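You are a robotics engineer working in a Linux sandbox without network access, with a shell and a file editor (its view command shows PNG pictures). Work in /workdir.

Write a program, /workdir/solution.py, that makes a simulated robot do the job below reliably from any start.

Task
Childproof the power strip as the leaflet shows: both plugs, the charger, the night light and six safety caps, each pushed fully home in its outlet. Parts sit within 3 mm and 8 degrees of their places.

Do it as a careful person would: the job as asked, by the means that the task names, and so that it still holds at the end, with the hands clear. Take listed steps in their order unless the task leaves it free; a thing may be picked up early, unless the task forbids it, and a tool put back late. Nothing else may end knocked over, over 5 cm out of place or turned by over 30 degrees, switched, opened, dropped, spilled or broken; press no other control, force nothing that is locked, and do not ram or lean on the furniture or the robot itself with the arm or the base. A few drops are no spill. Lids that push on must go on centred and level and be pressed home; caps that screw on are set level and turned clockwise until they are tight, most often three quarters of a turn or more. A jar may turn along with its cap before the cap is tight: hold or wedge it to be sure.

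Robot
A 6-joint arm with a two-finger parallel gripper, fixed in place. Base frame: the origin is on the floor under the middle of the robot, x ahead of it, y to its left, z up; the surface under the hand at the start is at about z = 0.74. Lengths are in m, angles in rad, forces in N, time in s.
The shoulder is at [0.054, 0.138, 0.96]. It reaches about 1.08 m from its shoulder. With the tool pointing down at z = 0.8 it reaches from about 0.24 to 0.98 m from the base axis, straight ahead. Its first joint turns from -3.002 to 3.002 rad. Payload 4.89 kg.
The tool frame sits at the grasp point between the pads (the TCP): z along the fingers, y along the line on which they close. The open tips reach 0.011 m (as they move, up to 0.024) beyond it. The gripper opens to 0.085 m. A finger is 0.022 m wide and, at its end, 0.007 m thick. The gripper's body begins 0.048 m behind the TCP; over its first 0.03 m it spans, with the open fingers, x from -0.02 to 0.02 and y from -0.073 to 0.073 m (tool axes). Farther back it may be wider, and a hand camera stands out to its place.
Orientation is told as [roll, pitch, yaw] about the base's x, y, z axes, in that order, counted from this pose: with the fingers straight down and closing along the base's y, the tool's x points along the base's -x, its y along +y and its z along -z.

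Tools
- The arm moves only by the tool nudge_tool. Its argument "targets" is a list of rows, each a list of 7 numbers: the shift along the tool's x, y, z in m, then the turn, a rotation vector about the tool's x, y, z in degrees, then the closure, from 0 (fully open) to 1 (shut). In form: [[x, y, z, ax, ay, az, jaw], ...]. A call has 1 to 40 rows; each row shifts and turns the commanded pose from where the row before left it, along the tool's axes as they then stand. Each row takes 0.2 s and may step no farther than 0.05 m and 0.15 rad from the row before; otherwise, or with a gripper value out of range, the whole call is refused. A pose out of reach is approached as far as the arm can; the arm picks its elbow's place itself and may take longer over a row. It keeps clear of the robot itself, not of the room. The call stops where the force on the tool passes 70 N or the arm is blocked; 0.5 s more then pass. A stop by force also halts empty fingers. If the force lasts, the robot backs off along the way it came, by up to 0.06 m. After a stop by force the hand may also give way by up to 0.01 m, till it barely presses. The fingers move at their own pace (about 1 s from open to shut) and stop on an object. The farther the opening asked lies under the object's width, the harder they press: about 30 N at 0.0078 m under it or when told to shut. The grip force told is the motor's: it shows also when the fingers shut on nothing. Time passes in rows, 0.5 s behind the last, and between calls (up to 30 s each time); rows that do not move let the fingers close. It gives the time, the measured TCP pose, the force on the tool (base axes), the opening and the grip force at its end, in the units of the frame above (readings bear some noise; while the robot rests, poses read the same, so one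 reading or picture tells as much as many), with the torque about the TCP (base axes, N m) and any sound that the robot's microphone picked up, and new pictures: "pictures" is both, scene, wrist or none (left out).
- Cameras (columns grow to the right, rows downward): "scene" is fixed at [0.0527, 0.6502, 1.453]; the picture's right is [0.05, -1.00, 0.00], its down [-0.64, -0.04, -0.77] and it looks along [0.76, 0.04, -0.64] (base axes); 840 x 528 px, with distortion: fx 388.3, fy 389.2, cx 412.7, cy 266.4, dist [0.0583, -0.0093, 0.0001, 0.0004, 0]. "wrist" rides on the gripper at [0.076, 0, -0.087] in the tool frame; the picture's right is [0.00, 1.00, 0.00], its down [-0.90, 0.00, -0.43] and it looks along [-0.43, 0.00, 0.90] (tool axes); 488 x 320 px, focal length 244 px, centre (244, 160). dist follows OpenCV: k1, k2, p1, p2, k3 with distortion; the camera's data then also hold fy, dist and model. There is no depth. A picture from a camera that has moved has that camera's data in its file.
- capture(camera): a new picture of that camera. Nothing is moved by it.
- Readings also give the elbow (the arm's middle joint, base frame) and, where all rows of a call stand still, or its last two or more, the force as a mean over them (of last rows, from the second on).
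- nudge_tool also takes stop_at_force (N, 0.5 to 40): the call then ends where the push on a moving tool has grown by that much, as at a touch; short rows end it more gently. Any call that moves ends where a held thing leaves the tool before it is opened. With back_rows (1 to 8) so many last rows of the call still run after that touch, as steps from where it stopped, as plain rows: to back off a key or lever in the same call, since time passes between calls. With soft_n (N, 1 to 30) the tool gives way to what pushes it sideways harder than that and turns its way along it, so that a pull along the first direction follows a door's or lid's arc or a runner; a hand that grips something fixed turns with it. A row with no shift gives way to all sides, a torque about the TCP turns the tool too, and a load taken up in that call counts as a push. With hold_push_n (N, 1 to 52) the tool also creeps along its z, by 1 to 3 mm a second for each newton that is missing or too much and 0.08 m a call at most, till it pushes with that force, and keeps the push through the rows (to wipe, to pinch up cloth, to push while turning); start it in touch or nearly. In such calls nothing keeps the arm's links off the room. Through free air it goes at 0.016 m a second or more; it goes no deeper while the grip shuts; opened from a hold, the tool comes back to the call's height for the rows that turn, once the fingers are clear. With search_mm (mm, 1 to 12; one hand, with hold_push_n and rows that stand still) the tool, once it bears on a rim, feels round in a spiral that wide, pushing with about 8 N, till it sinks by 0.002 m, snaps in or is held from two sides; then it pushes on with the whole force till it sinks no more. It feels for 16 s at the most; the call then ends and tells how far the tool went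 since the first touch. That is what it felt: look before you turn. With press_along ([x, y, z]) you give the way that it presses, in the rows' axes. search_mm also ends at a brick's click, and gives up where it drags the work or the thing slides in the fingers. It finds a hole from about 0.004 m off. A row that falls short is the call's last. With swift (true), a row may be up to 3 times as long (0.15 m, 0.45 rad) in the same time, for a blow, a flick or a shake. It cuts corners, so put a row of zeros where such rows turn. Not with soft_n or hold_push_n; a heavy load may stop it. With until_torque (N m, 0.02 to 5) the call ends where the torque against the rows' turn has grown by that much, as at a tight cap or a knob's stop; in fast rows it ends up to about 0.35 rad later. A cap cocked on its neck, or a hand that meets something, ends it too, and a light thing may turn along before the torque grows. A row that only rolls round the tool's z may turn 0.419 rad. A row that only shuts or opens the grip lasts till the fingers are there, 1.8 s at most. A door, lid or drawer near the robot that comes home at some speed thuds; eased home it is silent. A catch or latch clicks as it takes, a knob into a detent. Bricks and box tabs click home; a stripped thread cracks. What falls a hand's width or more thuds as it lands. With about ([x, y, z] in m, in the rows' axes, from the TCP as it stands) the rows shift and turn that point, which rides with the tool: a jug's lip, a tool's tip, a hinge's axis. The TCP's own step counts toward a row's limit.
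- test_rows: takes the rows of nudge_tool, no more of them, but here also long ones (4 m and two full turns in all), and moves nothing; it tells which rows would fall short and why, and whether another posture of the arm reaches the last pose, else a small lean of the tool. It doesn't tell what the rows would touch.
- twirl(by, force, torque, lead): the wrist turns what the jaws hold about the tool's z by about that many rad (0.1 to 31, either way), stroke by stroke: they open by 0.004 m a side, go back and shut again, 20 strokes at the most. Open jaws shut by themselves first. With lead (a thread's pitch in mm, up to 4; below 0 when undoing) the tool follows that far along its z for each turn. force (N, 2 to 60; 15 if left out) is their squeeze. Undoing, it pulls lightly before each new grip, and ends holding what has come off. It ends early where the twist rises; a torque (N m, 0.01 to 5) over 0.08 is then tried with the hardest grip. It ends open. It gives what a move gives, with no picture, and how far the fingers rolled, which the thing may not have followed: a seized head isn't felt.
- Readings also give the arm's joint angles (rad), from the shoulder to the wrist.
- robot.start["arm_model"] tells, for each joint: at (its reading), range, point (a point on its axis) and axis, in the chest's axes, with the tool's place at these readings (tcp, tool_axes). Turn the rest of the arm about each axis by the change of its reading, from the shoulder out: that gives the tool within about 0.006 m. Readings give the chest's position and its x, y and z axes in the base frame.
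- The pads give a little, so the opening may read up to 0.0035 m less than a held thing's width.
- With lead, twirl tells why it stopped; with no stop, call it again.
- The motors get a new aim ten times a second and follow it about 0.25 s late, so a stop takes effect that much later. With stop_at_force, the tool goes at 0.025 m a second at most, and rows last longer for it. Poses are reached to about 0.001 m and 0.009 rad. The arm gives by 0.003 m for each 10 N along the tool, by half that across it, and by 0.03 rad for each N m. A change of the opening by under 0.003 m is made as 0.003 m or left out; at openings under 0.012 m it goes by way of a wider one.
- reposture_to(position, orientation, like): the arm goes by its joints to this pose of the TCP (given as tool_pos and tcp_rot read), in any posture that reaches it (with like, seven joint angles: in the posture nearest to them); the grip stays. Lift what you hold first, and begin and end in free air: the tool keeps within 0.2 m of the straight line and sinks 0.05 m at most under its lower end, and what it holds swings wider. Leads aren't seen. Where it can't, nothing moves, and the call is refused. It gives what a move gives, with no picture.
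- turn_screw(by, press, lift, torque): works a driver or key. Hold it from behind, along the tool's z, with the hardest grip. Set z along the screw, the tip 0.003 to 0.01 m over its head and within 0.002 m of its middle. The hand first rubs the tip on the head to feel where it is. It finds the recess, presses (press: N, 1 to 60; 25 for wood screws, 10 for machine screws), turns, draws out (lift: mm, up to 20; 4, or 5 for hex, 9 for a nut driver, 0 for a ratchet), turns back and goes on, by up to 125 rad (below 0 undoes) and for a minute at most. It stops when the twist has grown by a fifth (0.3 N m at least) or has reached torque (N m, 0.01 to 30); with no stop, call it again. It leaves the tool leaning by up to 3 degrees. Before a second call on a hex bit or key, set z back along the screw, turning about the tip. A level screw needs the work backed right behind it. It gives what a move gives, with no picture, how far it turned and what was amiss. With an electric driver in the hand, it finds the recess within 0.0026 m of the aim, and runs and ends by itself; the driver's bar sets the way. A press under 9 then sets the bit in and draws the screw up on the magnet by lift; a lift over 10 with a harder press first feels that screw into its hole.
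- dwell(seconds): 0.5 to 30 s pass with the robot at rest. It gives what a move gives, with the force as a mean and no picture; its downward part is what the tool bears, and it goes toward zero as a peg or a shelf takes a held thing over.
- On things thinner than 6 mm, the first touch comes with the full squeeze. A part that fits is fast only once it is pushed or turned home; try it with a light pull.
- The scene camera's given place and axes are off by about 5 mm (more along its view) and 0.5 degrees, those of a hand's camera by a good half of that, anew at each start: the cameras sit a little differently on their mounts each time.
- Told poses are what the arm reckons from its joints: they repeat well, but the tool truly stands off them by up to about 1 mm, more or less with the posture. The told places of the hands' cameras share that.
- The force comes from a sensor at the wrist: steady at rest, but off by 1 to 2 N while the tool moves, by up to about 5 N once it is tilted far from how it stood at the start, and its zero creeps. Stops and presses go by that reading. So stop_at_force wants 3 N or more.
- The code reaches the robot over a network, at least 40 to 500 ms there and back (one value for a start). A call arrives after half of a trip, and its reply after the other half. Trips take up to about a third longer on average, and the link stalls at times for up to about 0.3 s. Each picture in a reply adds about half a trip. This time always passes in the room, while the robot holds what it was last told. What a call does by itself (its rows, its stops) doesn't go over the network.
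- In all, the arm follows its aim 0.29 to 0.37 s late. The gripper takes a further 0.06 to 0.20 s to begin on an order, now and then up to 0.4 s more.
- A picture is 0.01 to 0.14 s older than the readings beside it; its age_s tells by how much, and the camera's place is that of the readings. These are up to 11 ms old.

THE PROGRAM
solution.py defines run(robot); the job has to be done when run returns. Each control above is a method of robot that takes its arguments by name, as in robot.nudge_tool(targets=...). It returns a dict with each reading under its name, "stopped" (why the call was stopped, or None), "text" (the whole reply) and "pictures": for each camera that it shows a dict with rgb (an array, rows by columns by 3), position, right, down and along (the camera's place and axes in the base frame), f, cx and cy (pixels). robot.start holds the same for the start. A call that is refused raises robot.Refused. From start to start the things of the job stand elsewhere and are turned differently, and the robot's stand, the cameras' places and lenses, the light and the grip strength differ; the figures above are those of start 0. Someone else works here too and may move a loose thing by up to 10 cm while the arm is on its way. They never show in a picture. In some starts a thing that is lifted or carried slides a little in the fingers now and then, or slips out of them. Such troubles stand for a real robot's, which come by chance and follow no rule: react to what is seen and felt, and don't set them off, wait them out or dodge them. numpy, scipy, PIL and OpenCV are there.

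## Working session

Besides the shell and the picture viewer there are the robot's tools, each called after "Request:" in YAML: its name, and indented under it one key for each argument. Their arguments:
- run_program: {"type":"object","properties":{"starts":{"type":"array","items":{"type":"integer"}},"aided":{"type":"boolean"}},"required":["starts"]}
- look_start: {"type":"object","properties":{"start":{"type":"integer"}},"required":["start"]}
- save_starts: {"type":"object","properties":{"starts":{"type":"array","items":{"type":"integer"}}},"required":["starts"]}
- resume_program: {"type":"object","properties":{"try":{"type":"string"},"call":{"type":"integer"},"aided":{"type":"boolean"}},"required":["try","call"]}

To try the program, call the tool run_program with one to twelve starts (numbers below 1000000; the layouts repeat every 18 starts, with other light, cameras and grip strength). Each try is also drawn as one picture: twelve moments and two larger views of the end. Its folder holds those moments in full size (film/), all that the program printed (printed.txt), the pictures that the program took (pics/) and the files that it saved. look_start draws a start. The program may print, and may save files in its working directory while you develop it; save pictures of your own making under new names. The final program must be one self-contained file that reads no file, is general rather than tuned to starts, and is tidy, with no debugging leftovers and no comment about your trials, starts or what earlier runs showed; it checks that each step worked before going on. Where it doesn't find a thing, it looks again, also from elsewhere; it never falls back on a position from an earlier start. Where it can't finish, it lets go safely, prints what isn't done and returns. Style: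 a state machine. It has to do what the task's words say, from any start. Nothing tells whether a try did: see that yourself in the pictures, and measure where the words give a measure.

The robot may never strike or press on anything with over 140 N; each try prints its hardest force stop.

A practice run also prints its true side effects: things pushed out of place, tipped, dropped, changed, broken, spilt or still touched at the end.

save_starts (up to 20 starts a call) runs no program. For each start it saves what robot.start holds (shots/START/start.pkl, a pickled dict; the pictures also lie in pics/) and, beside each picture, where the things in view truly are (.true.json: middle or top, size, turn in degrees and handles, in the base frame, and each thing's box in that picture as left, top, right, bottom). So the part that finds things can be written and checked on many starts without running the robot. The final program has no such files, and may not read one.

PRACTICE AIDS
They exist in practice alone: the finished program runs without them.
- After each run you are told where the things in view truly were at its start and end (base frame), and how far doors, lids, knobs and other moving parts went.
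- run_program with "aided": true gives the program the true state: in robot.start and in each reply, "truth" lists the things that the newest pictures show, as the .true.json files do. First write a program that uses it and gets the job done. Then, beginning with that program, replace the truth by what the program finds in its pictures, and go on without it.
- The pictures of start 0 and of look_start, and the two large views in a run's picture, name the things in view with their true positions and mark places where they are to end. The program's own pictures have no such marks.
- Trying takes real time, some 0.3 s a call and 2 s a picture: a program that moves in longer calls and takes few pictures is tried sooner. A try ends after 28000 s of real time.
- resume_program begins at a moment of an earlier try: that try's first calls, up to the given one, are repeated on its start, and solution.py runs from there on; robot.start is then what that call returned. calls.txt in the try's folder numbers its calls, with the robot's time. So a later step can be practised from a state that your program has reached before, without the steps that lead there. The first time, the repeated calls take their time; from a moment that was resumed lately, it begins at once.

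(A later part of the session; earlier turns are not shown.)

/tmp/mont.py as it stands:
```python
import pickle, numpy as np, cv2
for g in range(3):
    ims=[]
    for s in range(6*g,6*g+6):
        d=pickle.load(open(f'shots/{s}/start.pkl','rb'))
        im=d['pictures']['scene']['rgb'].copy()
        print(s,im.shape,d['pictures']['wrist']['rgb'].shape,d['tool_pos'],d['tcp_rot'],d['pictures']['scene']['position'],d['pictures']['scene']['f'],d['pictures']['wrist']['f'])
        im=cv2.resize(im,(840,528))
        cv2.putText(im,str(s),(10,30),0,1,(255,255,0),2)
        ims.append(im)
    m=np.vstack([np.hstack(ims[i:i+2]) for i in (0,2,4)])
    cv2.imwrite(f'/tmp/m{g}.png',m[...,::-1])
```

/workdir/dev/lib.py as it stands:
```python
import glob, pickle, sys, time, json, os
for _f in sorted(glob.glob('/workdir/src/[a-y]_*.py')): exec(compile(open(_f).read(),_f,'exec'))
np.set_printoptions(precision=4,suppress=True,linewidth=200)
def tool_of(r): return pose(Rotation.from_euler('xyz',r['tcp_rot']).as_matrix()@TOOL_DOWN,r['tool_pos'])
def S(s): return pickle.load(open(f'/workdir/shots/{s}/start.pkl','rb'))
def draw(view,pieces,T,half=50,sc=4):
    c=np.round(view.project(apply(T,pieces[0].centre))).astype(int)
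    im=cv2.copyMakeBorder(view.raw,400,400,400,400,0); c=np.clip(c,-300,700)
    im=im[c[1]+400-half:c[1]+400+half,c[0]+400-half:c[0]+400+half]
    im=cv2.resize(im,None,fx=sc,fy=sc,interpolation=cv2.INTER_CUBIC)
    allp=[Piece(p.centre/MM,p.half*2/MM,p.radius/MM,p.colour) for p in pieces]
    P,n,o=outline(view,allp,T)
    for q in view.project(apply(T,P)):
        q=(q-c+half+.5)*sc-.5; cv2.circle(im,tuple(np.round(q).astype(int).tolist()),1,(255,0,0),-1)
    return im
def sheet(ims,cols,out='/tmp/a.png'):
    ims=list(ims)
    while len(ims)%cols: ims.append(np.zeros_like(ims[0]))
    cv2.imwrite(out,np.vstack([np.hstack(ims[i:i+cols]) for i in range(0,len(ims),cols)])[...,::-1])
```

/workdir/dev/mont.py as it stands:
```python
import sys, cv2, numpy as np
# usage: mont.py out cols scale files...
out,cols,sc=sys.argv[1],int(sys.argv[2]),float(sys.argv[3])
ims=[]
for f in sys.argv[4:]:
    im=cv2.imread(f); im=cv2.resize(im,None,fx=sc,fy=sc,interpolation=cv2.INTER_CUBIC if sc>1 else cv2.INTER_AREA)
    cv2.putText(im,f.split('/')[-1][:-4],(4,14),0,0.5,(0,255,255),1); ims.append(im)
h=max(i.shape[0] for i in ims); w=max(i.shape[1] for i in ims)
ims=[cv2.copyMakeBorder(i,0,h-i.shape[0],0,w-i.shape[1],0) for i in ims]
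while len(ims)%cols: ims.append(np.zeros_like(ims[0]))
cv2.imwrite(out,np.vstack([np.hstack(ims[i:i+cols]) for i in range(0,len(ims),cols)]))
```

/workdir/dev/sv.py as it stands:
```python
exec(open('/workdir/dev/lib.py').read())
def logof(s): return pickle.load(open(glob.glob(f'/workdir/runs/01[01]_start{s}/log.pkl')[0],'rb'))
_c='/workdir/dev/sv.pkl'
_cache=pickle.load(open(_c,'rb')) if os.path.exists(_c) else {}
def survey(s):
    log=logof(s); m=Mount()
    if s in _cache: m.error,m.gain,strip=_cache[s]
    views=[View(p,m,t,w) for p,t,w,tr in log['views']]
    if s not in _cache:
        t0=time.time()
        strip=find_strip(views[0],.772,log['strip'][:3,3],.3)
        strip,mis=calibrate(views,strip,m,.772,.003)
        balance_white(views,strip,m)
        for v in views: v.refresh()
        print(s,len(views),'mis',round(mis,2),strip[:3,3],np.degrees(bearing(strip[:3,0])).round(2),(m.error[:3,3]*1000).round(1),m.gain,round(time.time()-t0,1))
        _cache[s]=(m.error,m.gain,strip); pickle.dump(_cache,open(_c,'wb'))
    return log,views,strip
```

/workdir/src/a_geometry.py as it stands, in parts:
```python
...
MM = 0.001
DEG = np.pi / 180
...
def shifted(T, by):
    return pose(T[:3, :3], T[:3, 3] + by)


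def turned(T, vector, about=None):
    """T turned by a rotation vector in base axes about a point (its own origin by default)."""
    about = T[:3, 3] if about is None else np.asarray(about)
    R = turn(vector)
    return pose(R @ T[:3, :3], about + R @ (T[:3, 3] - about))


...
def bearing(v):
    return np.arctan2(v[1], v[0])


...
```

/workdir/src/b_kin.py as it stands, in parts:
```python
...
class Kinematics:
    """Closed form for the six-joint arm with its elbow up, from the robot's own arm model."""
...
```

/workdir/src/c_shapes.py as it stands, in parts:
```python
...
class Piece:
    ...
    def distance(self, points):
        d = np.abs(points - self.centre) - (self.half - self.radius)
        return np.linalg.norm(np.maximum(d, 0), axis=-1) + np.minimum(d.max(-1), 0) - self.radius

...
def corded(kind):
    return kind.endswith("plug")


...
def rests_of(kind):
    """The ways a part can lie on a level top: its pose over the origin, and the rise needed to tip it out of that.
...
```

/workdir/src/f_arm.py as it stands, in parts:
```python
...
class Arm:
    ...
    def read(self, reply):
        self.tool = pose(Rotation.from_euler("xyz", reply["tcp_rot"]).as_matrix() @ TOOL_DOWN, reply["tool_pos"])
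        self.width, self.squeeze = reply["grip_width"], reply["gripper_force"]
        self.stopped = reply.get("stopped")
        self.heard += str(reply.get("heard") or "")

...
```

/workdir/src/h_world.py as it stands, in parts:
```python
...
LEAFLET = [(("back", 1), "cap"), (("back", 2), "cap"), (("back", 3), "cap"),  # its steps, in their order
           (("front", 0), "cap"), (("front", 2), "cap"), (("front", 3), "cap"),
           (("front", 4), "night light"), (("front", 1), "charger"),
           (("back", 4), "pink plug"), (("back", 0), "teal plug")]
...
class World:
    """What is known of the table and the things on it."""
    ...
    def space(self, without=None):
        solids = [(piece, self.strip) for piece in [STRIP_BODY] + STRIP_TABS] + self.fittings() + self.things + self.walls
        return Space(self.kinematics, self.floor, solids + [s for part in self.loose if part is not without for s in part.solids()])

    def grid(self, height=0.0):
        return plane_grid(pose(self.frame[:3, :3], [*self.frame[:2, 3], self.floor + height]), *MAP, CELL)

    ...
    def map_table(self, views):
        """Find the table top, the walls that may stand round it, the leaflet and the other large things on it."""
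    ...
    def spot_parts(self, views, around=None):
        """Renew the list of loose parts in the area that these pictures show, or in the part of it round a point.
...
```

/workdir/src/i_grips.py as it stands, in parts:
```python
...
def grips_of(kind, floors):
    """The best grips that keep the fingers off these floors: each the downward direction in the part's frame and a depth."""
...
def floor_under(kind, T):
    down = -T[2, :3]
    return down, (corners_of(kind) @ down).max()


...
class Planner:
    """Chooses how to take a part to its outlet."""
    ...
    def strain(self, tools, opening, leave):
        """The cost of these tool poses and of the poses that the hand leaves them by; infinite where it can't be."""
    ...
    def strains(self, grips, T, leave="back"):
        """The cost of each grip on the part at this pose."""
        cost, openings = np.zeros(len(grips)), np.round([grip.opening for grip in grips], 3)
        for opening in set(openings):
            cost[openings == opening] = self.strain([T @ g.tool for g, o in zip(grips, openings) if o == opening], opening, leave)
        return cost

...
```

View /workdir/start0/pics/000_scene.png

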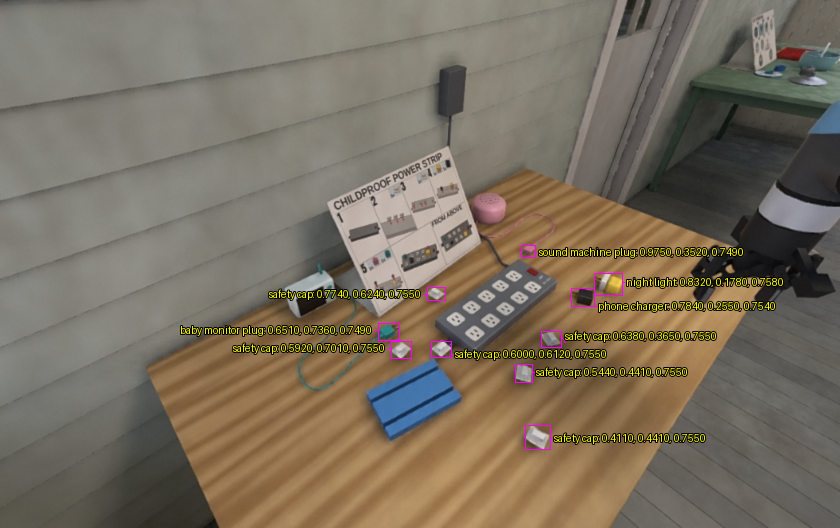

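```bash
cd /workdir && ls runs/016_start2 runs/016_start2/film | head -40; grep -n "pink" -A400 runs/016_start21/detail.txt | cut -c1-190 | head -120
```

```text
runs/016_start2:
calls.txt
detail.txt
film
film.png
log.pkl
pics
printed.txt
solution.py

runs/016_start2/film:
00_0s.png
01_39s.png
02_76s.png
03_131s.png
04_188s.png
05_270s.png
06_374s.png
07_527s.png
08_690s.png
09_853s.png
10_1000s.png
11_1110s.png
144:[471s #246-246 cpu0.0] choose ('back', 4) ('pink plug', array([1.06 , 0.315, 0.752]), 0.9) loose 2
145:   #251 recognise pink plug n2 share 0.81 at [1.051 0.329 0.749] tilt 90.0 err [ 0.4 -0.5  0.1] yaw -0.3 truetilt 90
146-[483s #246-251 cpu0.7] locate 
147-[483s #251-251 cpu1.2] plan final False sq False w26 m-1.06 tilt 45>45 to [0.78  0.265 0.749]
148-     #255 refine pick share 0.85 tips moved 0.5 turn 0.4
149-[501s #251-258 cpu0.2] pick w38.1 F37.0
150-[512s #258-262 cpu0.1] put_down 
151:   #268 recognise pink plug n2 share 0.84 at [0.77  0.259 0.75 ] tilt 90.0 err [-0.2  0.2  0.6] yaw -1.2 truetilt 90
152-[522s #262-268 cpu0.7] locate 
153-[522s #268-268 cpu1.0] plan final False sq True w26 m1.01 tilt 0>0 to [0.907 0.039 0.749]
154-     #271 refine pick share 0.97 tips moved 0.7 turn 1.4
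155-[536s #268-274 cpu0.1] pick w25.9 F35.8
156-     #276 FNone tips [ 230.4 -233.   -22.1] f[0.3, -1.4, 1.4] w25.9  stopped in row 5: force; 
157-     #277 F1.5 tips [ 230.4 -233.1  -22. ] f[-0.1, -1.1, 0.9] w25.9  
158-[549s #274-279 cpu0.0] put_down 
159:   #284 recognise pink plug n2 share 0.74 at [0.898 0.039 0.749] tilt 90.0 err [-0.5 -0.3  0.3] yaw -0.1 truetilt 90
160-[556s #279-284 cpu0.5] locate 
161-[556s #284-284 cpu1.0] plan final False sq True w26 m1.01 tilt 0>0 to [0.95  0.    0.749]
162-     #287 refine pick share 0.87 tips moved 0.7 turn 0.6
163-[573s #284-291 cpu0.1] pick w25.9 F36.4
164-     #293 FNone tips [ 292.1 -224.2  -22.6] f[0.2, -1.1, 0.5] w25.9  stopped in row 5: force; 
165-     #294 F1.5 tips [ 292.  -224.2  -22.7] f[-0.2, -0.9, 0.8] w25.9  
166-[582s #291-296 cpu0.0] put_down 
167:   #301 recognise pink plug n2 share 0.77 at [ 0.943 -0.001  0.749] tilt 90.0 err [0.7 0.6 0.2] yaw 0.4 truetilt 90
168-[589s #296-301 cpu0.5] locate 
169-[589s #301-301 cpu1.0] plan final False sq True w26 m1.01 tilt 0>0 to [0.95  0.    0.749]
170-     #304 refine pick share 0.88 tips moved 1.0 turn 1.4
171-[600s #301-307 cpu0.1] pick w25.9 F35.6
172-     #309 FNone tips [ 291.6 -225.2  -22.7] f[0.3, -0.8, 1.3] w25.9  stopped in row 5: force; 
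173-     #310 F1.5 tips [ 291.6 -225.2  -22.7] f[-0.1, -0.9, 1.0] w25.9  
174-[608s #307-312 cpu0.0] put_down 
175:   #317 recognise pink plug n2 share 0.81 at [ 0.942 -0.001  0.749] tilt 90.0 err [-0.4  0.5  0.5] yaw 1.1 truetilt 90
176-[614s #312-317 cpu0.5] locate 
177-[614s #317-317 cpu0.9] plan final False sq True w26 m1.01 tilt 0>0 to [0.954 0.041 0.749]
178-     #320 refine pick share 0.87 tips moved 0.6 turn 1.0
179-[625s #317-323 cpu0.1] pick w25.9 F36.1
180-     #325 FNone tips [ 266.5 -190.   -22.2] f[-0.6, -0.7, 1.4] w25.9  stopped in row 5: force; 
181-     #326 F1.5 tips [ 266.5 -190.   -22.1] f[-0.5, -0.7, 1.5] w25.9  
182-[634s #323-328 cpu0.0] put_down 
183:   #333 recognise pink plug n2 share 0.86 at [0.946 0.032 0.749] tilt 90.0 err [ 0.5 -0.1  0.3] yaw 0.4 truetilt 90
184-[640s #328-333 cpu0.5] locate 
185-[640s #333-333 cpu0.9] plan final False sq True w26 m1.01 tilt 0>0 to [0.907 0.039 0.749]
186-     #336 refine pick share 0.93 tips moved 0.5 turn 0.3
187-[650s #333-338 cpu0.1] pick w25.9 F36.0
188-     #340 FNone tips [ 230.5 -231.6  -22.6] f[0.3, -1.5, 0.8] w25.9  stopped in row 5: force; 
189-     #341 F1.5 tips [ 230.5 -231.6  -22.7] f[-0.6, -1.5, 2.8] w25.9  
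190-[658s #338-343 cpu0.0] put_down 
191:   #348 recognise pink plug n2 share 0.75 at [0.899 0.04  0.749] tilt 90.0 err [-0.5 -0.2  0.5] yaw 1.5 truetilt 90
192-[664s #343-348 cpu0.5] locate 
193-[664s #348-348 cpu1.0] plan final False sq True w26 m0.99 tilt 5>5 to [ 0.993 -0.038  0.749]
194-     #351 refine pick share 0.83 tips moved 0.6 turn 1.3
195-[674s #348-353 cpu0.1] pick w25.9 F35.9
196-[682s #353-357 cpu0.0] put_down 
197:   #363 recognise pink plug n2 share 0.87 at [ 0.983 -0.037  0.749] tilt 90.0 err [-0.4 -0.   0.3] yaw 0.4 truetilt 90
198-[692s #357-363 cpu0.6] locate 
199-[692s #363-363 cpu1.2] plan final False sq True w26 m0.88 tilt 20>20 to [0.914 0.081 0.749]
200-     #366 refine pick share 0.87 tips moved 0.7 turn 0.4
201-[707s #363-369 cpu0.1] pick w25.9 F35.1
202-[715s #369-373 cpu0.0] put_down 
203:   #379 recognise pink plug n2 share 0.89 at [0.903 0.075 0.749] tilt 90.0 err [-0.3  0.5  0.4] yaw -1.1 truetilt 90
204-[723s #373-379 cpu0.6] locate 
205-[723s #379-379 cpu1.0] plan final False sq True w26 m0.99 tilt 5>5 to [ 0.993 -0.038  0.749]
206-     #382 refine pick share 0.81 tips moved 1.1 turn 1.3
207-[736s #379-384 cpu0.1] pick w25.9 F36.4
208-     #386 FNone tips [ 351.2 -217.6  -22. ] f[0.4, -1.3, 0.6] w25.9  stopped in row 5: force; 
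209-     #387 F1.5 tips [ 351.3 -217.7  -22. ] f[0.1, -1.3, 0.7] w25.9  
210-[746s #384-389 cpu0.0] put_down 
211:   #394 recognise pink plug n2 share 0.85 at [ 0.982 -0.036  0.749] tilt 90.0 err [-0.3  0.3  0.2] yaw 0.1 truetilt 90
212-[755s #389-394 cpu0.5] locate 
213-[755s #394-394 cpu1.1] plan final False sq True w26 m0.88 tilt 20>20 to [0.907 0.039 0.749]
214:plan: no grip is found on the pink plug
215-[755s #394-394 cpu0.0] recover 
216:[755s #394-394 cpu0.0] choose ('back', 4) ('pink plug', array([ 0.984, -0.022,  0.749]), 0.89) loose 2
217:   #398 recognise pink plug n2 share 0.74 at [ 0.982 -0.036  0.749] tilt 90.0 err [-0.3  0.1  0.5] yaw 2.1 truetilt 90
218-[760s #394-398 cpu0.5] locate 
219-[760s #398-398 cpu1.1] plan final False sq False w26 m-0.02 tilt 15>15 to [0.95  0.    0.749]
220:plan: no grip is found on the pink plug
221-[760s #398-398 cpu0.0] recover 
222:[760s #398-398 cpu0.0] choose ('back', 4) ('pink plug', array([ 0.984, -0.022,  0.749]), 0.88) loose 2
223:   #402 recognise pink plug n2 share 0.75 at [ 0.982 -0.036  0.749] tilt 90.0 err [-0.1 -0.1  0.5] yaw 1.0 truetilt 90
224-[766s #398-402 cpu0.5] locate 
225-[766s #402-402 cpu1.1] plan final False sq False w26 m-0.02 tilt 15>15 to [0.95  0.    0.749]
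226:plan: no grip is found on the pink plug
227-[766s #402-402 cpu0.0] recover 
228:[766s #402-402 cpu0.0] choose ('back', 4) ('pink plug', array([ 0.984, -0.022,  0.749]), 0.87) loose 2
229-[789s #402-416 cpu0.8] search 
230:[789s #416-416 cpu0.0] choose ('back', 4) ('pink plug', array([ 0.984, -0.022,  0.749]), 0.87) loose 2
231:   #420 recognise pink plug n2 share 0.78 at [ 0.982 -0.036  0.749] tilt 90.0 err [-0.5 -0.1  0.3] yaw -0.0 truetilt 90
232-[798s #416-420 cpu0.5] locate 
233-[798s #420-420 cpu1.1] plan final False sq True w26 m0.87 tilt 20>20 to [0.907 0.039 0.749]
234:plan: no grip is found on the pink plug
235-[798s #420-420 cpu0.0] recover 
236:[798s #420-420 cpu0.0] choose ('back', 4) ('pink plug', array([ 0.984, -0.022,  0.749]), 0.86) loose 2
237-[821s #420-434 cpu0.8] search 
238:[821s #434-434 cpu0.0] choose ('back', 4) ('pink plug', array([ 0.984, -0.022,  0.749]), 0.86) loose 2
239:   #438 recognise pink plug n2 share 0.90 at [ 0.982 -0.036  0.749] tilt 90.0 err [-0.2  0.1  0.3] yaw 0.3 truetilt 90
240-[831s #434-438 cpu0.5] locate 
241-[831s #438-438 cpu1.2] plan final False sq True w26 m0.81 tilt 25>25 to [0.91  0.04  0.749]
242:plan: no grip is found on the pink plug
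243-[831s #438-438 cpu0.0] recover 
244-[831s #438-438 cpu0.0] choose ('back', 0) ('teal plug', array([0.722, 0.655, 0.751]), 0.89) loose 2
245-   #442 recognise teal plug n2 share 0.88 at [0.738 0.653 0.75 ] tilt 90.0 err [ 0.2 -0.1  0.6] yaw -1.1 truetilt 90
246-[841s #438-442 cpu0.8] locate 
247-[841s #442-442 cpu0.2] plan final True sq True w26 m0.13 tilt 50>40 to [0.749 0.509 0.772]
248-     #445 refine pick share 0.90 tips moved 0.7 turn 0.4
249-[857s #442-449 cpu0.1] pick w25.9 F34.3
250-[866s #449-450 cpu0.1] carry 
251-     #453 F9 tips [ -1.   -0.8 -10.5] f[1.5, -0.4, 1.2] w25.9  stopped in row 3: it sank and bears again, or is held from two sides; e i
252-        mean force: [-0.25, -1.64, 5.17] | the tool went since the first touch: [-0.0011, -0.0008, -0.01]
253-     #454 F22 tips [ -0.7  -0.6 -16.3] f[-1.8, -1.7, 17.3] w25.9 snap 
254-     #455 F2 tips [ -0.7  -0.6 -16.3] f[0.7, -0.6, 2.9] w25.9  
255-[878s #450-457 cpu0.0] insert 
256-     #462 FNone fing [-0.1  1.1  0.3] f[-0.8, -1.6, 0.9] w12.7  stopped in row 7: force; 
257-     #463 F5 fing [-0.1  0.9  0.3] f[-1.4, -1.9, 5.5] w12.7  
258-     #464 F38 fing [ 0.2  0.4 -0. ] f[-8.8, -6.2, 38.5] w13.2  
259-     #465 F5 fing [-0.1  0.7  0.1] f[-2.3, -2.1, 5.5] w12.7  
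260-[893s #457-466 cpu0.1] press 
261-[893s #466-466 cpu0.0] choose None None loose 1
262-[900s #466-472 cpu0.4] inspect 
263-     #476 FNone fing [-0.2 -0.   0.4] f[-0.3, -1.4, 0.9] w0.0  stopped in row 7: force; 
```

```bash
cd /workdir && cat > dev/pk.py <<'EOF'
exec(open('/workdir/dev/sv.py').read())
def world_for(s):
    log,views,strip=survey(s); strip=strip.copy(); strip[2,3]=.772
    w=World(Kinematics(log['start']),strip); w.map_table(views); w.spot_parts(views)
    for o,k in LEAFLET[:8]: w.home[o]=k
    w.loose=[p for p in w.loose if corded(p.kind)]
    return w,views
if __name__=='__main__':
  for s in range(18):
    w,views=world_for(s); part=[p for p in w.loose if p.kind=='pink plug'][0]
    PL=Planner(w,part,('back',4),views[0].tool)
    rest=[r for r,rise in rests_of('pink plug') if abs(r[2,1])>.99][0]
    grips=[g for rise in (0,0.011) for g in grips_of('pink plug',[floor_under('pink plug',rest),(-Z,-rise)])]
    # rise needed per insertion tilt
    need={}
    for g in grips:
        for seat in PL.seats:
            t=round(np.degrees(np.arccos(-(seat@g.tool)[2,2])))
            for r in range(0,30):
                if np.isfinite(PL.strains([g],shifted(seat,Z*r*MM),'up')[0]): need[t]=min(need.get(t,99),r); break
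    # natural heading map
    pts=w.grid()[::5,::5][w.room[::5,::5]>0.035]; pts=pts[PL.space.distance(pts[:,None]+Z*.015,0.03)>0.025]
    d=np.linalg.norm(pts-PL.device,axis=1); res=[]
    PL.margin=0.002
    for lim in (0.4,0.45,0.5):
        P=pts[d<lim]; places=[]
        for p in P:
            T=turned(rest,Z*(bearing(PL.device-p)-bearing(rest[:3,2])),(0,0,0)); places.append(shifted(T,p))
        places=np.array(places); best=-1;bp=None
        for g in grips:
            tl=np.degrees(np.arccos(-(rest@g.tool)[2,2])) 
            if (rest@g.tool)[:3,2]@rest[:3,2]>0: continue
            ok=np.isfinite(PL.strain(places@g.tool,g.opening,'back'))
            if ok.any() and tl>best: best=tl; bp=P[ok][0]
        res.append(f"{lim}:{best:.0f}@{None if bp is None else bp[:2].round(2)}")
    print(s,'dev',PL.device[:2].round(2),'seat',PL.seats[0][:2,3].round(2),'d0',round(np.linalg.norm((PL.device-w.seat(('back',0))[:3,3])[:2]),2),' '.join(res),{k:v for k,v in sorted(need.items()) if k>=25},flush=True)
EOF
python3 dev/pk.py
```

```text
0 dev [1.18 0.47] seat [0.83 0.42] d0 0.52 0.4:-1@None 0.45:20@[0.83 0.24] 0.5:35@[0.76 0.2 ] {25: 0, 30: 0, 35: 2, 40: 5, 45: 8, 50: 12, 55: 16, 60: 19, 65: 21, 70: 29}
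1 dev [1.13 0.39] seat [0.73 0.39] d0 0.58 0.4:30@[0.77 0.22] 0.45:40@[0.76 0.15] 0.5:50@[0.74 0.08] {25: 0, 30: 0, 35: 2, 40: 5, 45: 8, 50: 12, 55: 16, 60: 19, 65: 21, 70: 28}
2 dev [1.24 0.41] seat [0.84 0.42] d0 0.58 0.4:-1@None 0.45:20@[0.84 0.21] 0.5:25@[0.8  0.19] {25: 0, 30: 0, 35: 2, 40: 5, 45: 8, 50: 12, 55: 16, 60: 19, 65: 21, 70: 28}
3 dev [1.29 0.38] seat [0.91 0.35] d0 0.55 0.4:-1@None 0.45:-1@None 0.5:20@[0.84 0.18] {25: 0, 30: 0, 35: 2, 40: 5, 45: 8, 50: 12, 55: 16, 60: 19, 65: 21, 70: 27}
4 dev [1.3  0.31] seat [0.91 0.35] d0 0.59 0.4:-1@None 0.45:-1@None 0.5:25@[0.82 0.17] {25: 0, 30: 0, 35: 2, 40: 5, 45: 8, 50: 12, 55: 16, 60: 19, 65: 21, 70: 27}
5 dev [1.09 0.34] seat [0.73 0.39] d0 0.56 0.4:40@[0.77 0.1 ] 0.45:50@[0.72 0.1 ] 0.5:65@[0.69 0.05] {25: 0, 30: 0, 35: 2, 40: 5, 45: 8, 50: 12, 55: 16, 60: 19, 65: 21, 70: 28}
6 dev [1.12 0.43] seat [0.76 0.42] d0 0.53 0.4:25@[0.82 0.18] 0.45:40@[0.72 0.22] 0.5:50@[0.69 0.17] {25: 0, 30: 0, 35: 2, 40: 5, 45: 8, 50: 12, 55: 16, 60: 19, 65: 21, 70: 29}
7 dev [1.21 0.28] seat [0.84 0.28] d0 0.55 0.4:20@[0.85 0.11] 0.45:30@[0.82 0.06] 0.5:40@[0.8 0. ] {25: 0, 30: 0, 35: 2, 40: 5, 45: 8, 50: 12, 55: 16, 60: 19, 65: 21, 70: 26}
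8 dev [1.18 0.46] seat [0.84 0.42] d0 0.52 0.4:-1@None 0.45:25@[0.81 0.21] 0.5:35@[0.78 0.18] {25: 0, 30: 0, 35: 2, 40: 5, 45: 8, 50: 12, 55: 16, 60: 19, 65: 21, 70: 28}
9 dev [1.18 0.48] seat [0.84 0.42] d0 0.51 0.4:-1@None 0.45:25@[0.79 0.25] 0.5:35@[0.78 0.18] {25: 0, 30: 0, 35: 2, 40: 5, 45: 8, 50: 12, 55: 16, 60: 19, 65: 21, 70: 29}
10 dev [1.16 0.37] seat [0.8  0.32] d0 0.53 0.4:20@[0.86 0.14] 0.45:35@[0.79 0.12] 0.5:45@[0.73 0.12] {25: 0, 30: 0, 35: 2, 40: 5, 45: 8, 50: 12, 55: 16, 60: 19, 65: 21, 70: 26}
11 dev [1.13 0.27] seat [0.77 0.35] d0 0.57 0.4:35@[0.8  0.06] 0.45:45@[0.74 0.06] 0.5:60@[0.68 0.06] {25: 0, 30: 0, 35: 2, 40: 5, 45: 8, 50: 12, 55: 16, 60: 19, 65: 21, 70: 27}
12 dev [1.14 0.35] seat [0.76 0.42] d0 0.58 0.4:30@[0.79 0.15] 0.45:40@[0.78 0.08] 0.5:55@[0.71 0.1 ] {25: 0, 30: 0, 35: 2, 40: 5, 45: 8, 50: 12, 55: 16, 60: 19, 65: 21, 70: 29}
13 dev [1.23 0.41] seat [0.87 0.38] d0 0.53 0.4:-1@None 0.45:20@[0.81 0.23] 0.5:30@[0.79 0.17] {25: 0, 30: 0, 35: 2, 40: 5, 45: 8, 50: 12, 55: 16, 60: 19, 65: 21, 70: 28}
14 dev [1.28 0.26] seat [0.84 0.28] d0 0.63 0.4:-1@None 0.45:-1@None 0.5:25@[ 0.86 -0.02] {25: 0, 30: 0, 35: 2, 40: 5, 45: 8, 50: 12, 55: 16, 60: 19, 65: 21, 70: 26}
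15 dev [1.13 0.4 ] seat [0.73 0.38] d0 0.57 0.4:25@[0.84 0.15] 0.45:40@[0.77 0.13] 0.5:50@[0.72 0.13] {25: 0, 30: 0, 35: 2, 40: 5, 45: 8, 50: 12, 55: 16, 60: 19, 65: 21, 70: 28}
16 dev [1.15 0.44] seat [0.77 0.42] d0 0.56 0.4:25@[0.8  0.27] 0.45:30@[0.77 0.21] 0.5:45@[0.74 0.15] {25: 0, 30: 0, 35: 2, 40: 5, 45: 8, 50: 12, 55: 16, 60: 19, 65: 21, 70: 29}
17 dev [1.13 0.24] seat [0.8  0.24] d0 0.51 0.4:35@[0.8  0.03] 0.45:50@[ 0.76 -0.01] 0.5:60@[ 0.7  -0.01] {25: 0, 30: 0, 35: 2, 40: 5, 45: 8, 50: 12, 55: 16, 60: 19, 65: 21, 70: 26}
```

```bash
cd /workdir && cat > dev/pk2.py <<'EOF'
exec(open('/workdir/dev/pk.py').read().split("if __name__")[0])
for s in map(int,sys.argv[1:]):
    w,views=world_for(s); part=[p for p in w.loose if p.kind=='pink plug'][0]
    PL=Planner(w,part,('back',4),views[0].tool)
    rest=[r for r,rise in rests_of('pink plug') if abs(r[2,1])>.99][0]
    grips=[g for rise in (0.011,) for g in grips_of('pink plug',[floor_under('pink plug',rest),(-Z,-rise)])]
    pts=w.grid()[::5,::5][w.room[::5,::5]>0.035]; pts=pts[PL.space.distance(pts[:,None]+Z*.015,0.03)>0.025]
    d=np.linalg.norm((pts-PL.device)[:,:2],axis=1); PL.margin=0.002
    P=pts[d<0.52]; d=d[d<0.52]
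    print(s,'dev',PL.device[:2].round(2))
    for want in (40,45,50,55,60):
        gs=[g for g in grips if abs(np.degrees(np.arccos(-(rest@g.tool)[2,2]))-want)<1 and (rest@g.tool)[:3,2]@rest[:3,2]<0]
        out=[]
        for lim in (0.4,0.44,0.48,0.52):
          for sg in (-1,1):
            r='  -  '
            for b in range(0,180,10):
                Q=P[d<lim]
                places=np.array([shifted(turned(rest,Z*(sg*b*DEG+bearing(PL.device-p)-bearing(rest[:3,2])),(0,0,0)),p) for p in Q])
                ok=np.any([np.isfinite(PL.strain(places@g.tool,g.opening,'back')) for g in gs],0)
                if ok.any(): r=f"{sg*b}@{Q[ok][0][0]:.2f},{Q[ok][0][1]:.2f}"; break
            out.append(r)
          out.append('|')
        print('  ',want,' '.join(out),flush=True)
EOF
python3 dev/pk2.py 3 4 14 2 0
```

```text
3 dev [1.29 0.38]
   40 -120@0.96,0.17 80@0.96,0.17 | -120@0.93,0.14 70@0.93,0.14 | -80@0.85,0.20 60@0.92,0.10 | -60@0.79,0.23 40@0.89,0.07 |
   45 -120@0.96,0.17 80@0.98,0.15 | -120@0.93,0.14 70@0.95,0.13 | -90@0.85,0.20 60@0.92,0.10 | -60@0.79,0.25 50@0.89,0.07 |
   50 -130@0.96,0.17 80@0.99,0.14 | -120@0.93,0.14 70@0.96,0.11 | -90@0.85,0.20 60@0.92,0.10 | -70@0.79,0.23 50@0.89,0.07 |
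   55 -130@0.96,0.17 80@1.05,0.08 | -120@0.93,0.14 70@0.98,0.10 | -90@0.85,0.20 60@0.93,0.08 | -70@0.79,0.23 50@0.89,0.07 |
   60 -130@0.96,0.17 170@1.08,0.06 | -120@0.93,0.14 70@1.03,0.04 | -100@0.85,0.20 60@0.95,0.07 | -70@0.79,0.25 50@0.91,0.06 |
4 dev [1.3  0.31]
   40 -100@0.94,0.17 70@1.01,0.04 | -100@0.94,0.17 60@0.96,0.03 | -70@0.84,0.21 50@0.94,-0.00 | -50@0.79,0.20 40@0.91,-0.03 |
   45 -100@0.94,0.20 70@1.01,0.04 | -100@0.94,0.20 60@0.96,0.03 | -70@0.84,0.21 50@0.94,-0.00 | -50@0.79,0.25 40@0.91,-0.03 |
   50 -100@0.94,0.20 70@1.01,0.04 | -100@0.94,0.20 60@0.96,0.03 | -80@0.84,0.21 50@0.94,-0.00 | -60@0.79,0.20 40@0.91,-0.03 |
   55 -100@0.94,0.20 70@1.01,0.04 | -100@0.94,0.20 60@0.96,0.03 | -80@0.84,0.21 50@0.94,-0.00 | -60@0.79,0.25 40@0.91,-0.03 |
   60 -110@0.94,0.17 70@1.02,0.03 | -110@0.92,0.13 60@0.96,0.03 | -80@0.84,0.21 50@0.94,-0.00 | -70@0.79,0.20 50@0.91,-0.03 |
14 dev [1.28 0.26]
   40 -90@0.91,0.14 60@1.01,-0.02 | -90@0.89,0.13 50@0.96,-0.03 | -90@0.89,0.13 40@0.89,-0.02 | -50@0.78,0.13 30@0.85,-0.03 |
   45 -90@0.96,0.25 60@1.01,-0.02 | -90@0.96,0.25 50@0.96,-0.03 | -90@0.96,0.25 40@0.89,-0.02 | -60@0.78,0.13 30@0.85,-0.03 |
   50 -90@0.96,0.25 60@1.01,-0.02 | -90@0.96,0.25 50@0.96,-0.03 | -90@0.96,0.25 50@0.89,-0.02 | -60@0.78,0.13 40@0.85,-0.03 |
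   55 -90@0.96,0.25 60@1.01,-0.02 | -90@0.96,0.25 50@0.96,-0.03 | -90@0.96,0.25 50@0.89,-0.02 | -70@0.78,0.13 40@0.85,-0.03 |
   60 -90@0.96,0.25 160@1.06,-0.07 | -90@0.96,0.25 60@1.03,-0.10 | -90@0.96,0.25 50@0.89,-0.02 | -70@0.78,0.13 40@0.85,-0.03 |
2 dev [1.24 0.41]
   40 -90@0.87,0.27 60@0.97,0.14 | -90@0.85,0.22 50@0.92,0.12 | -80@0.82,0.19 40@0.91,0.08 | -40@0.75,0.24 30@0.80,0.14 |
   45 -90@0.87,0.27 60@0.98,0.12 | -90@0.85,0.22 50@0.95,0.10 | -80@0.82,0.19 50@0.91,0.08 | -50@0.75,0.24 40@0.80,0.14 |
   50 -90@0.87,0.27 60@0.98,0.12 | -90@0.85,0.22 50@0.98,0.07 | -90@0.82,0.19 50@0.91,0.08 | -50@0.74,0.28 40@0.80,0.14 |
   55 -90@0.87,0.27 60@0.99,0.11 | -90@0.87,0.27 60@0.92,0.12 | -90@0.82,0.19 50@0.91,0.08 | -60@0.75,0.24 40@0.85,0.08 |
   60 -100@0.87,0.27 70@0.99,0.11 | -100@0.85,0.22 60@0.92,0.12 | -90@0.82,0.19 50@0.91,0.08 | -60@0.74,0.28 40@0.87,0.07 |
0 dev [1.18 0.47]
   40 -80@0.90,0.51 50@0.92,0.18 | -80@0.90,0.51 40@0.89,0.15 | -60@0.74,0.31 30@0.86,0.13 | -10@0.69,0.30 10@0.75,0.18 |
   45 -100@0.85,0.25 50@0.93,0.17 | -90@0.83,0.24 40@0.92,0.13 | -60@0.74,0.31 40@0.86,0.13 | -30@0.69,0.30 20@0.75,0.18 |
   50 -100@0.85,0.25 50@0.95,0.15 | -100@0.83,0.24 40@0.95,0.10 | -60@0.75,0.30 40@0.86,0.13 | -40@0.69,0.30 30@0.75,0.18 |
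   55 -100@0.85,0.25 50@0.96,0.14 | -100@0.83,0.24 50@0.89,0.15 | -70@0.74,0.31 40@0.86,0.13 | -50@0.69,0.30 30@0.82,0.11 |
   60 -100@0.85,0.25 50@0.96,0.14 | -100@0.83,0.24 50@0.89,0.15 | -70@0.74,0.31 40@0.86,0.13 | -50@0.69,0.30 30@0.86,0.07 |
```

```bash
cd /workdir && ls runs/016_start21/film && python3 dev/mont.py /tmp/a.png 2 1.0 runs/016_start21/film/00_*.png runs/016_start21/film/08_*.png runs/016_start21/film/09_*.png runs/016_start21/film/11_*.png && python3 -c "
import cv2; print(cv2.imread('/tmp/a.png').shape)"
```

```text
00_0s.png
01_44s.png
02_79s.png
03_116s.png
04_166s.png
05_240s.png
06_298s.png
07_411s.png
08_581s.png
09_719s.png
10_841s.png
11_938s.png
(800, 1280, 3)
```

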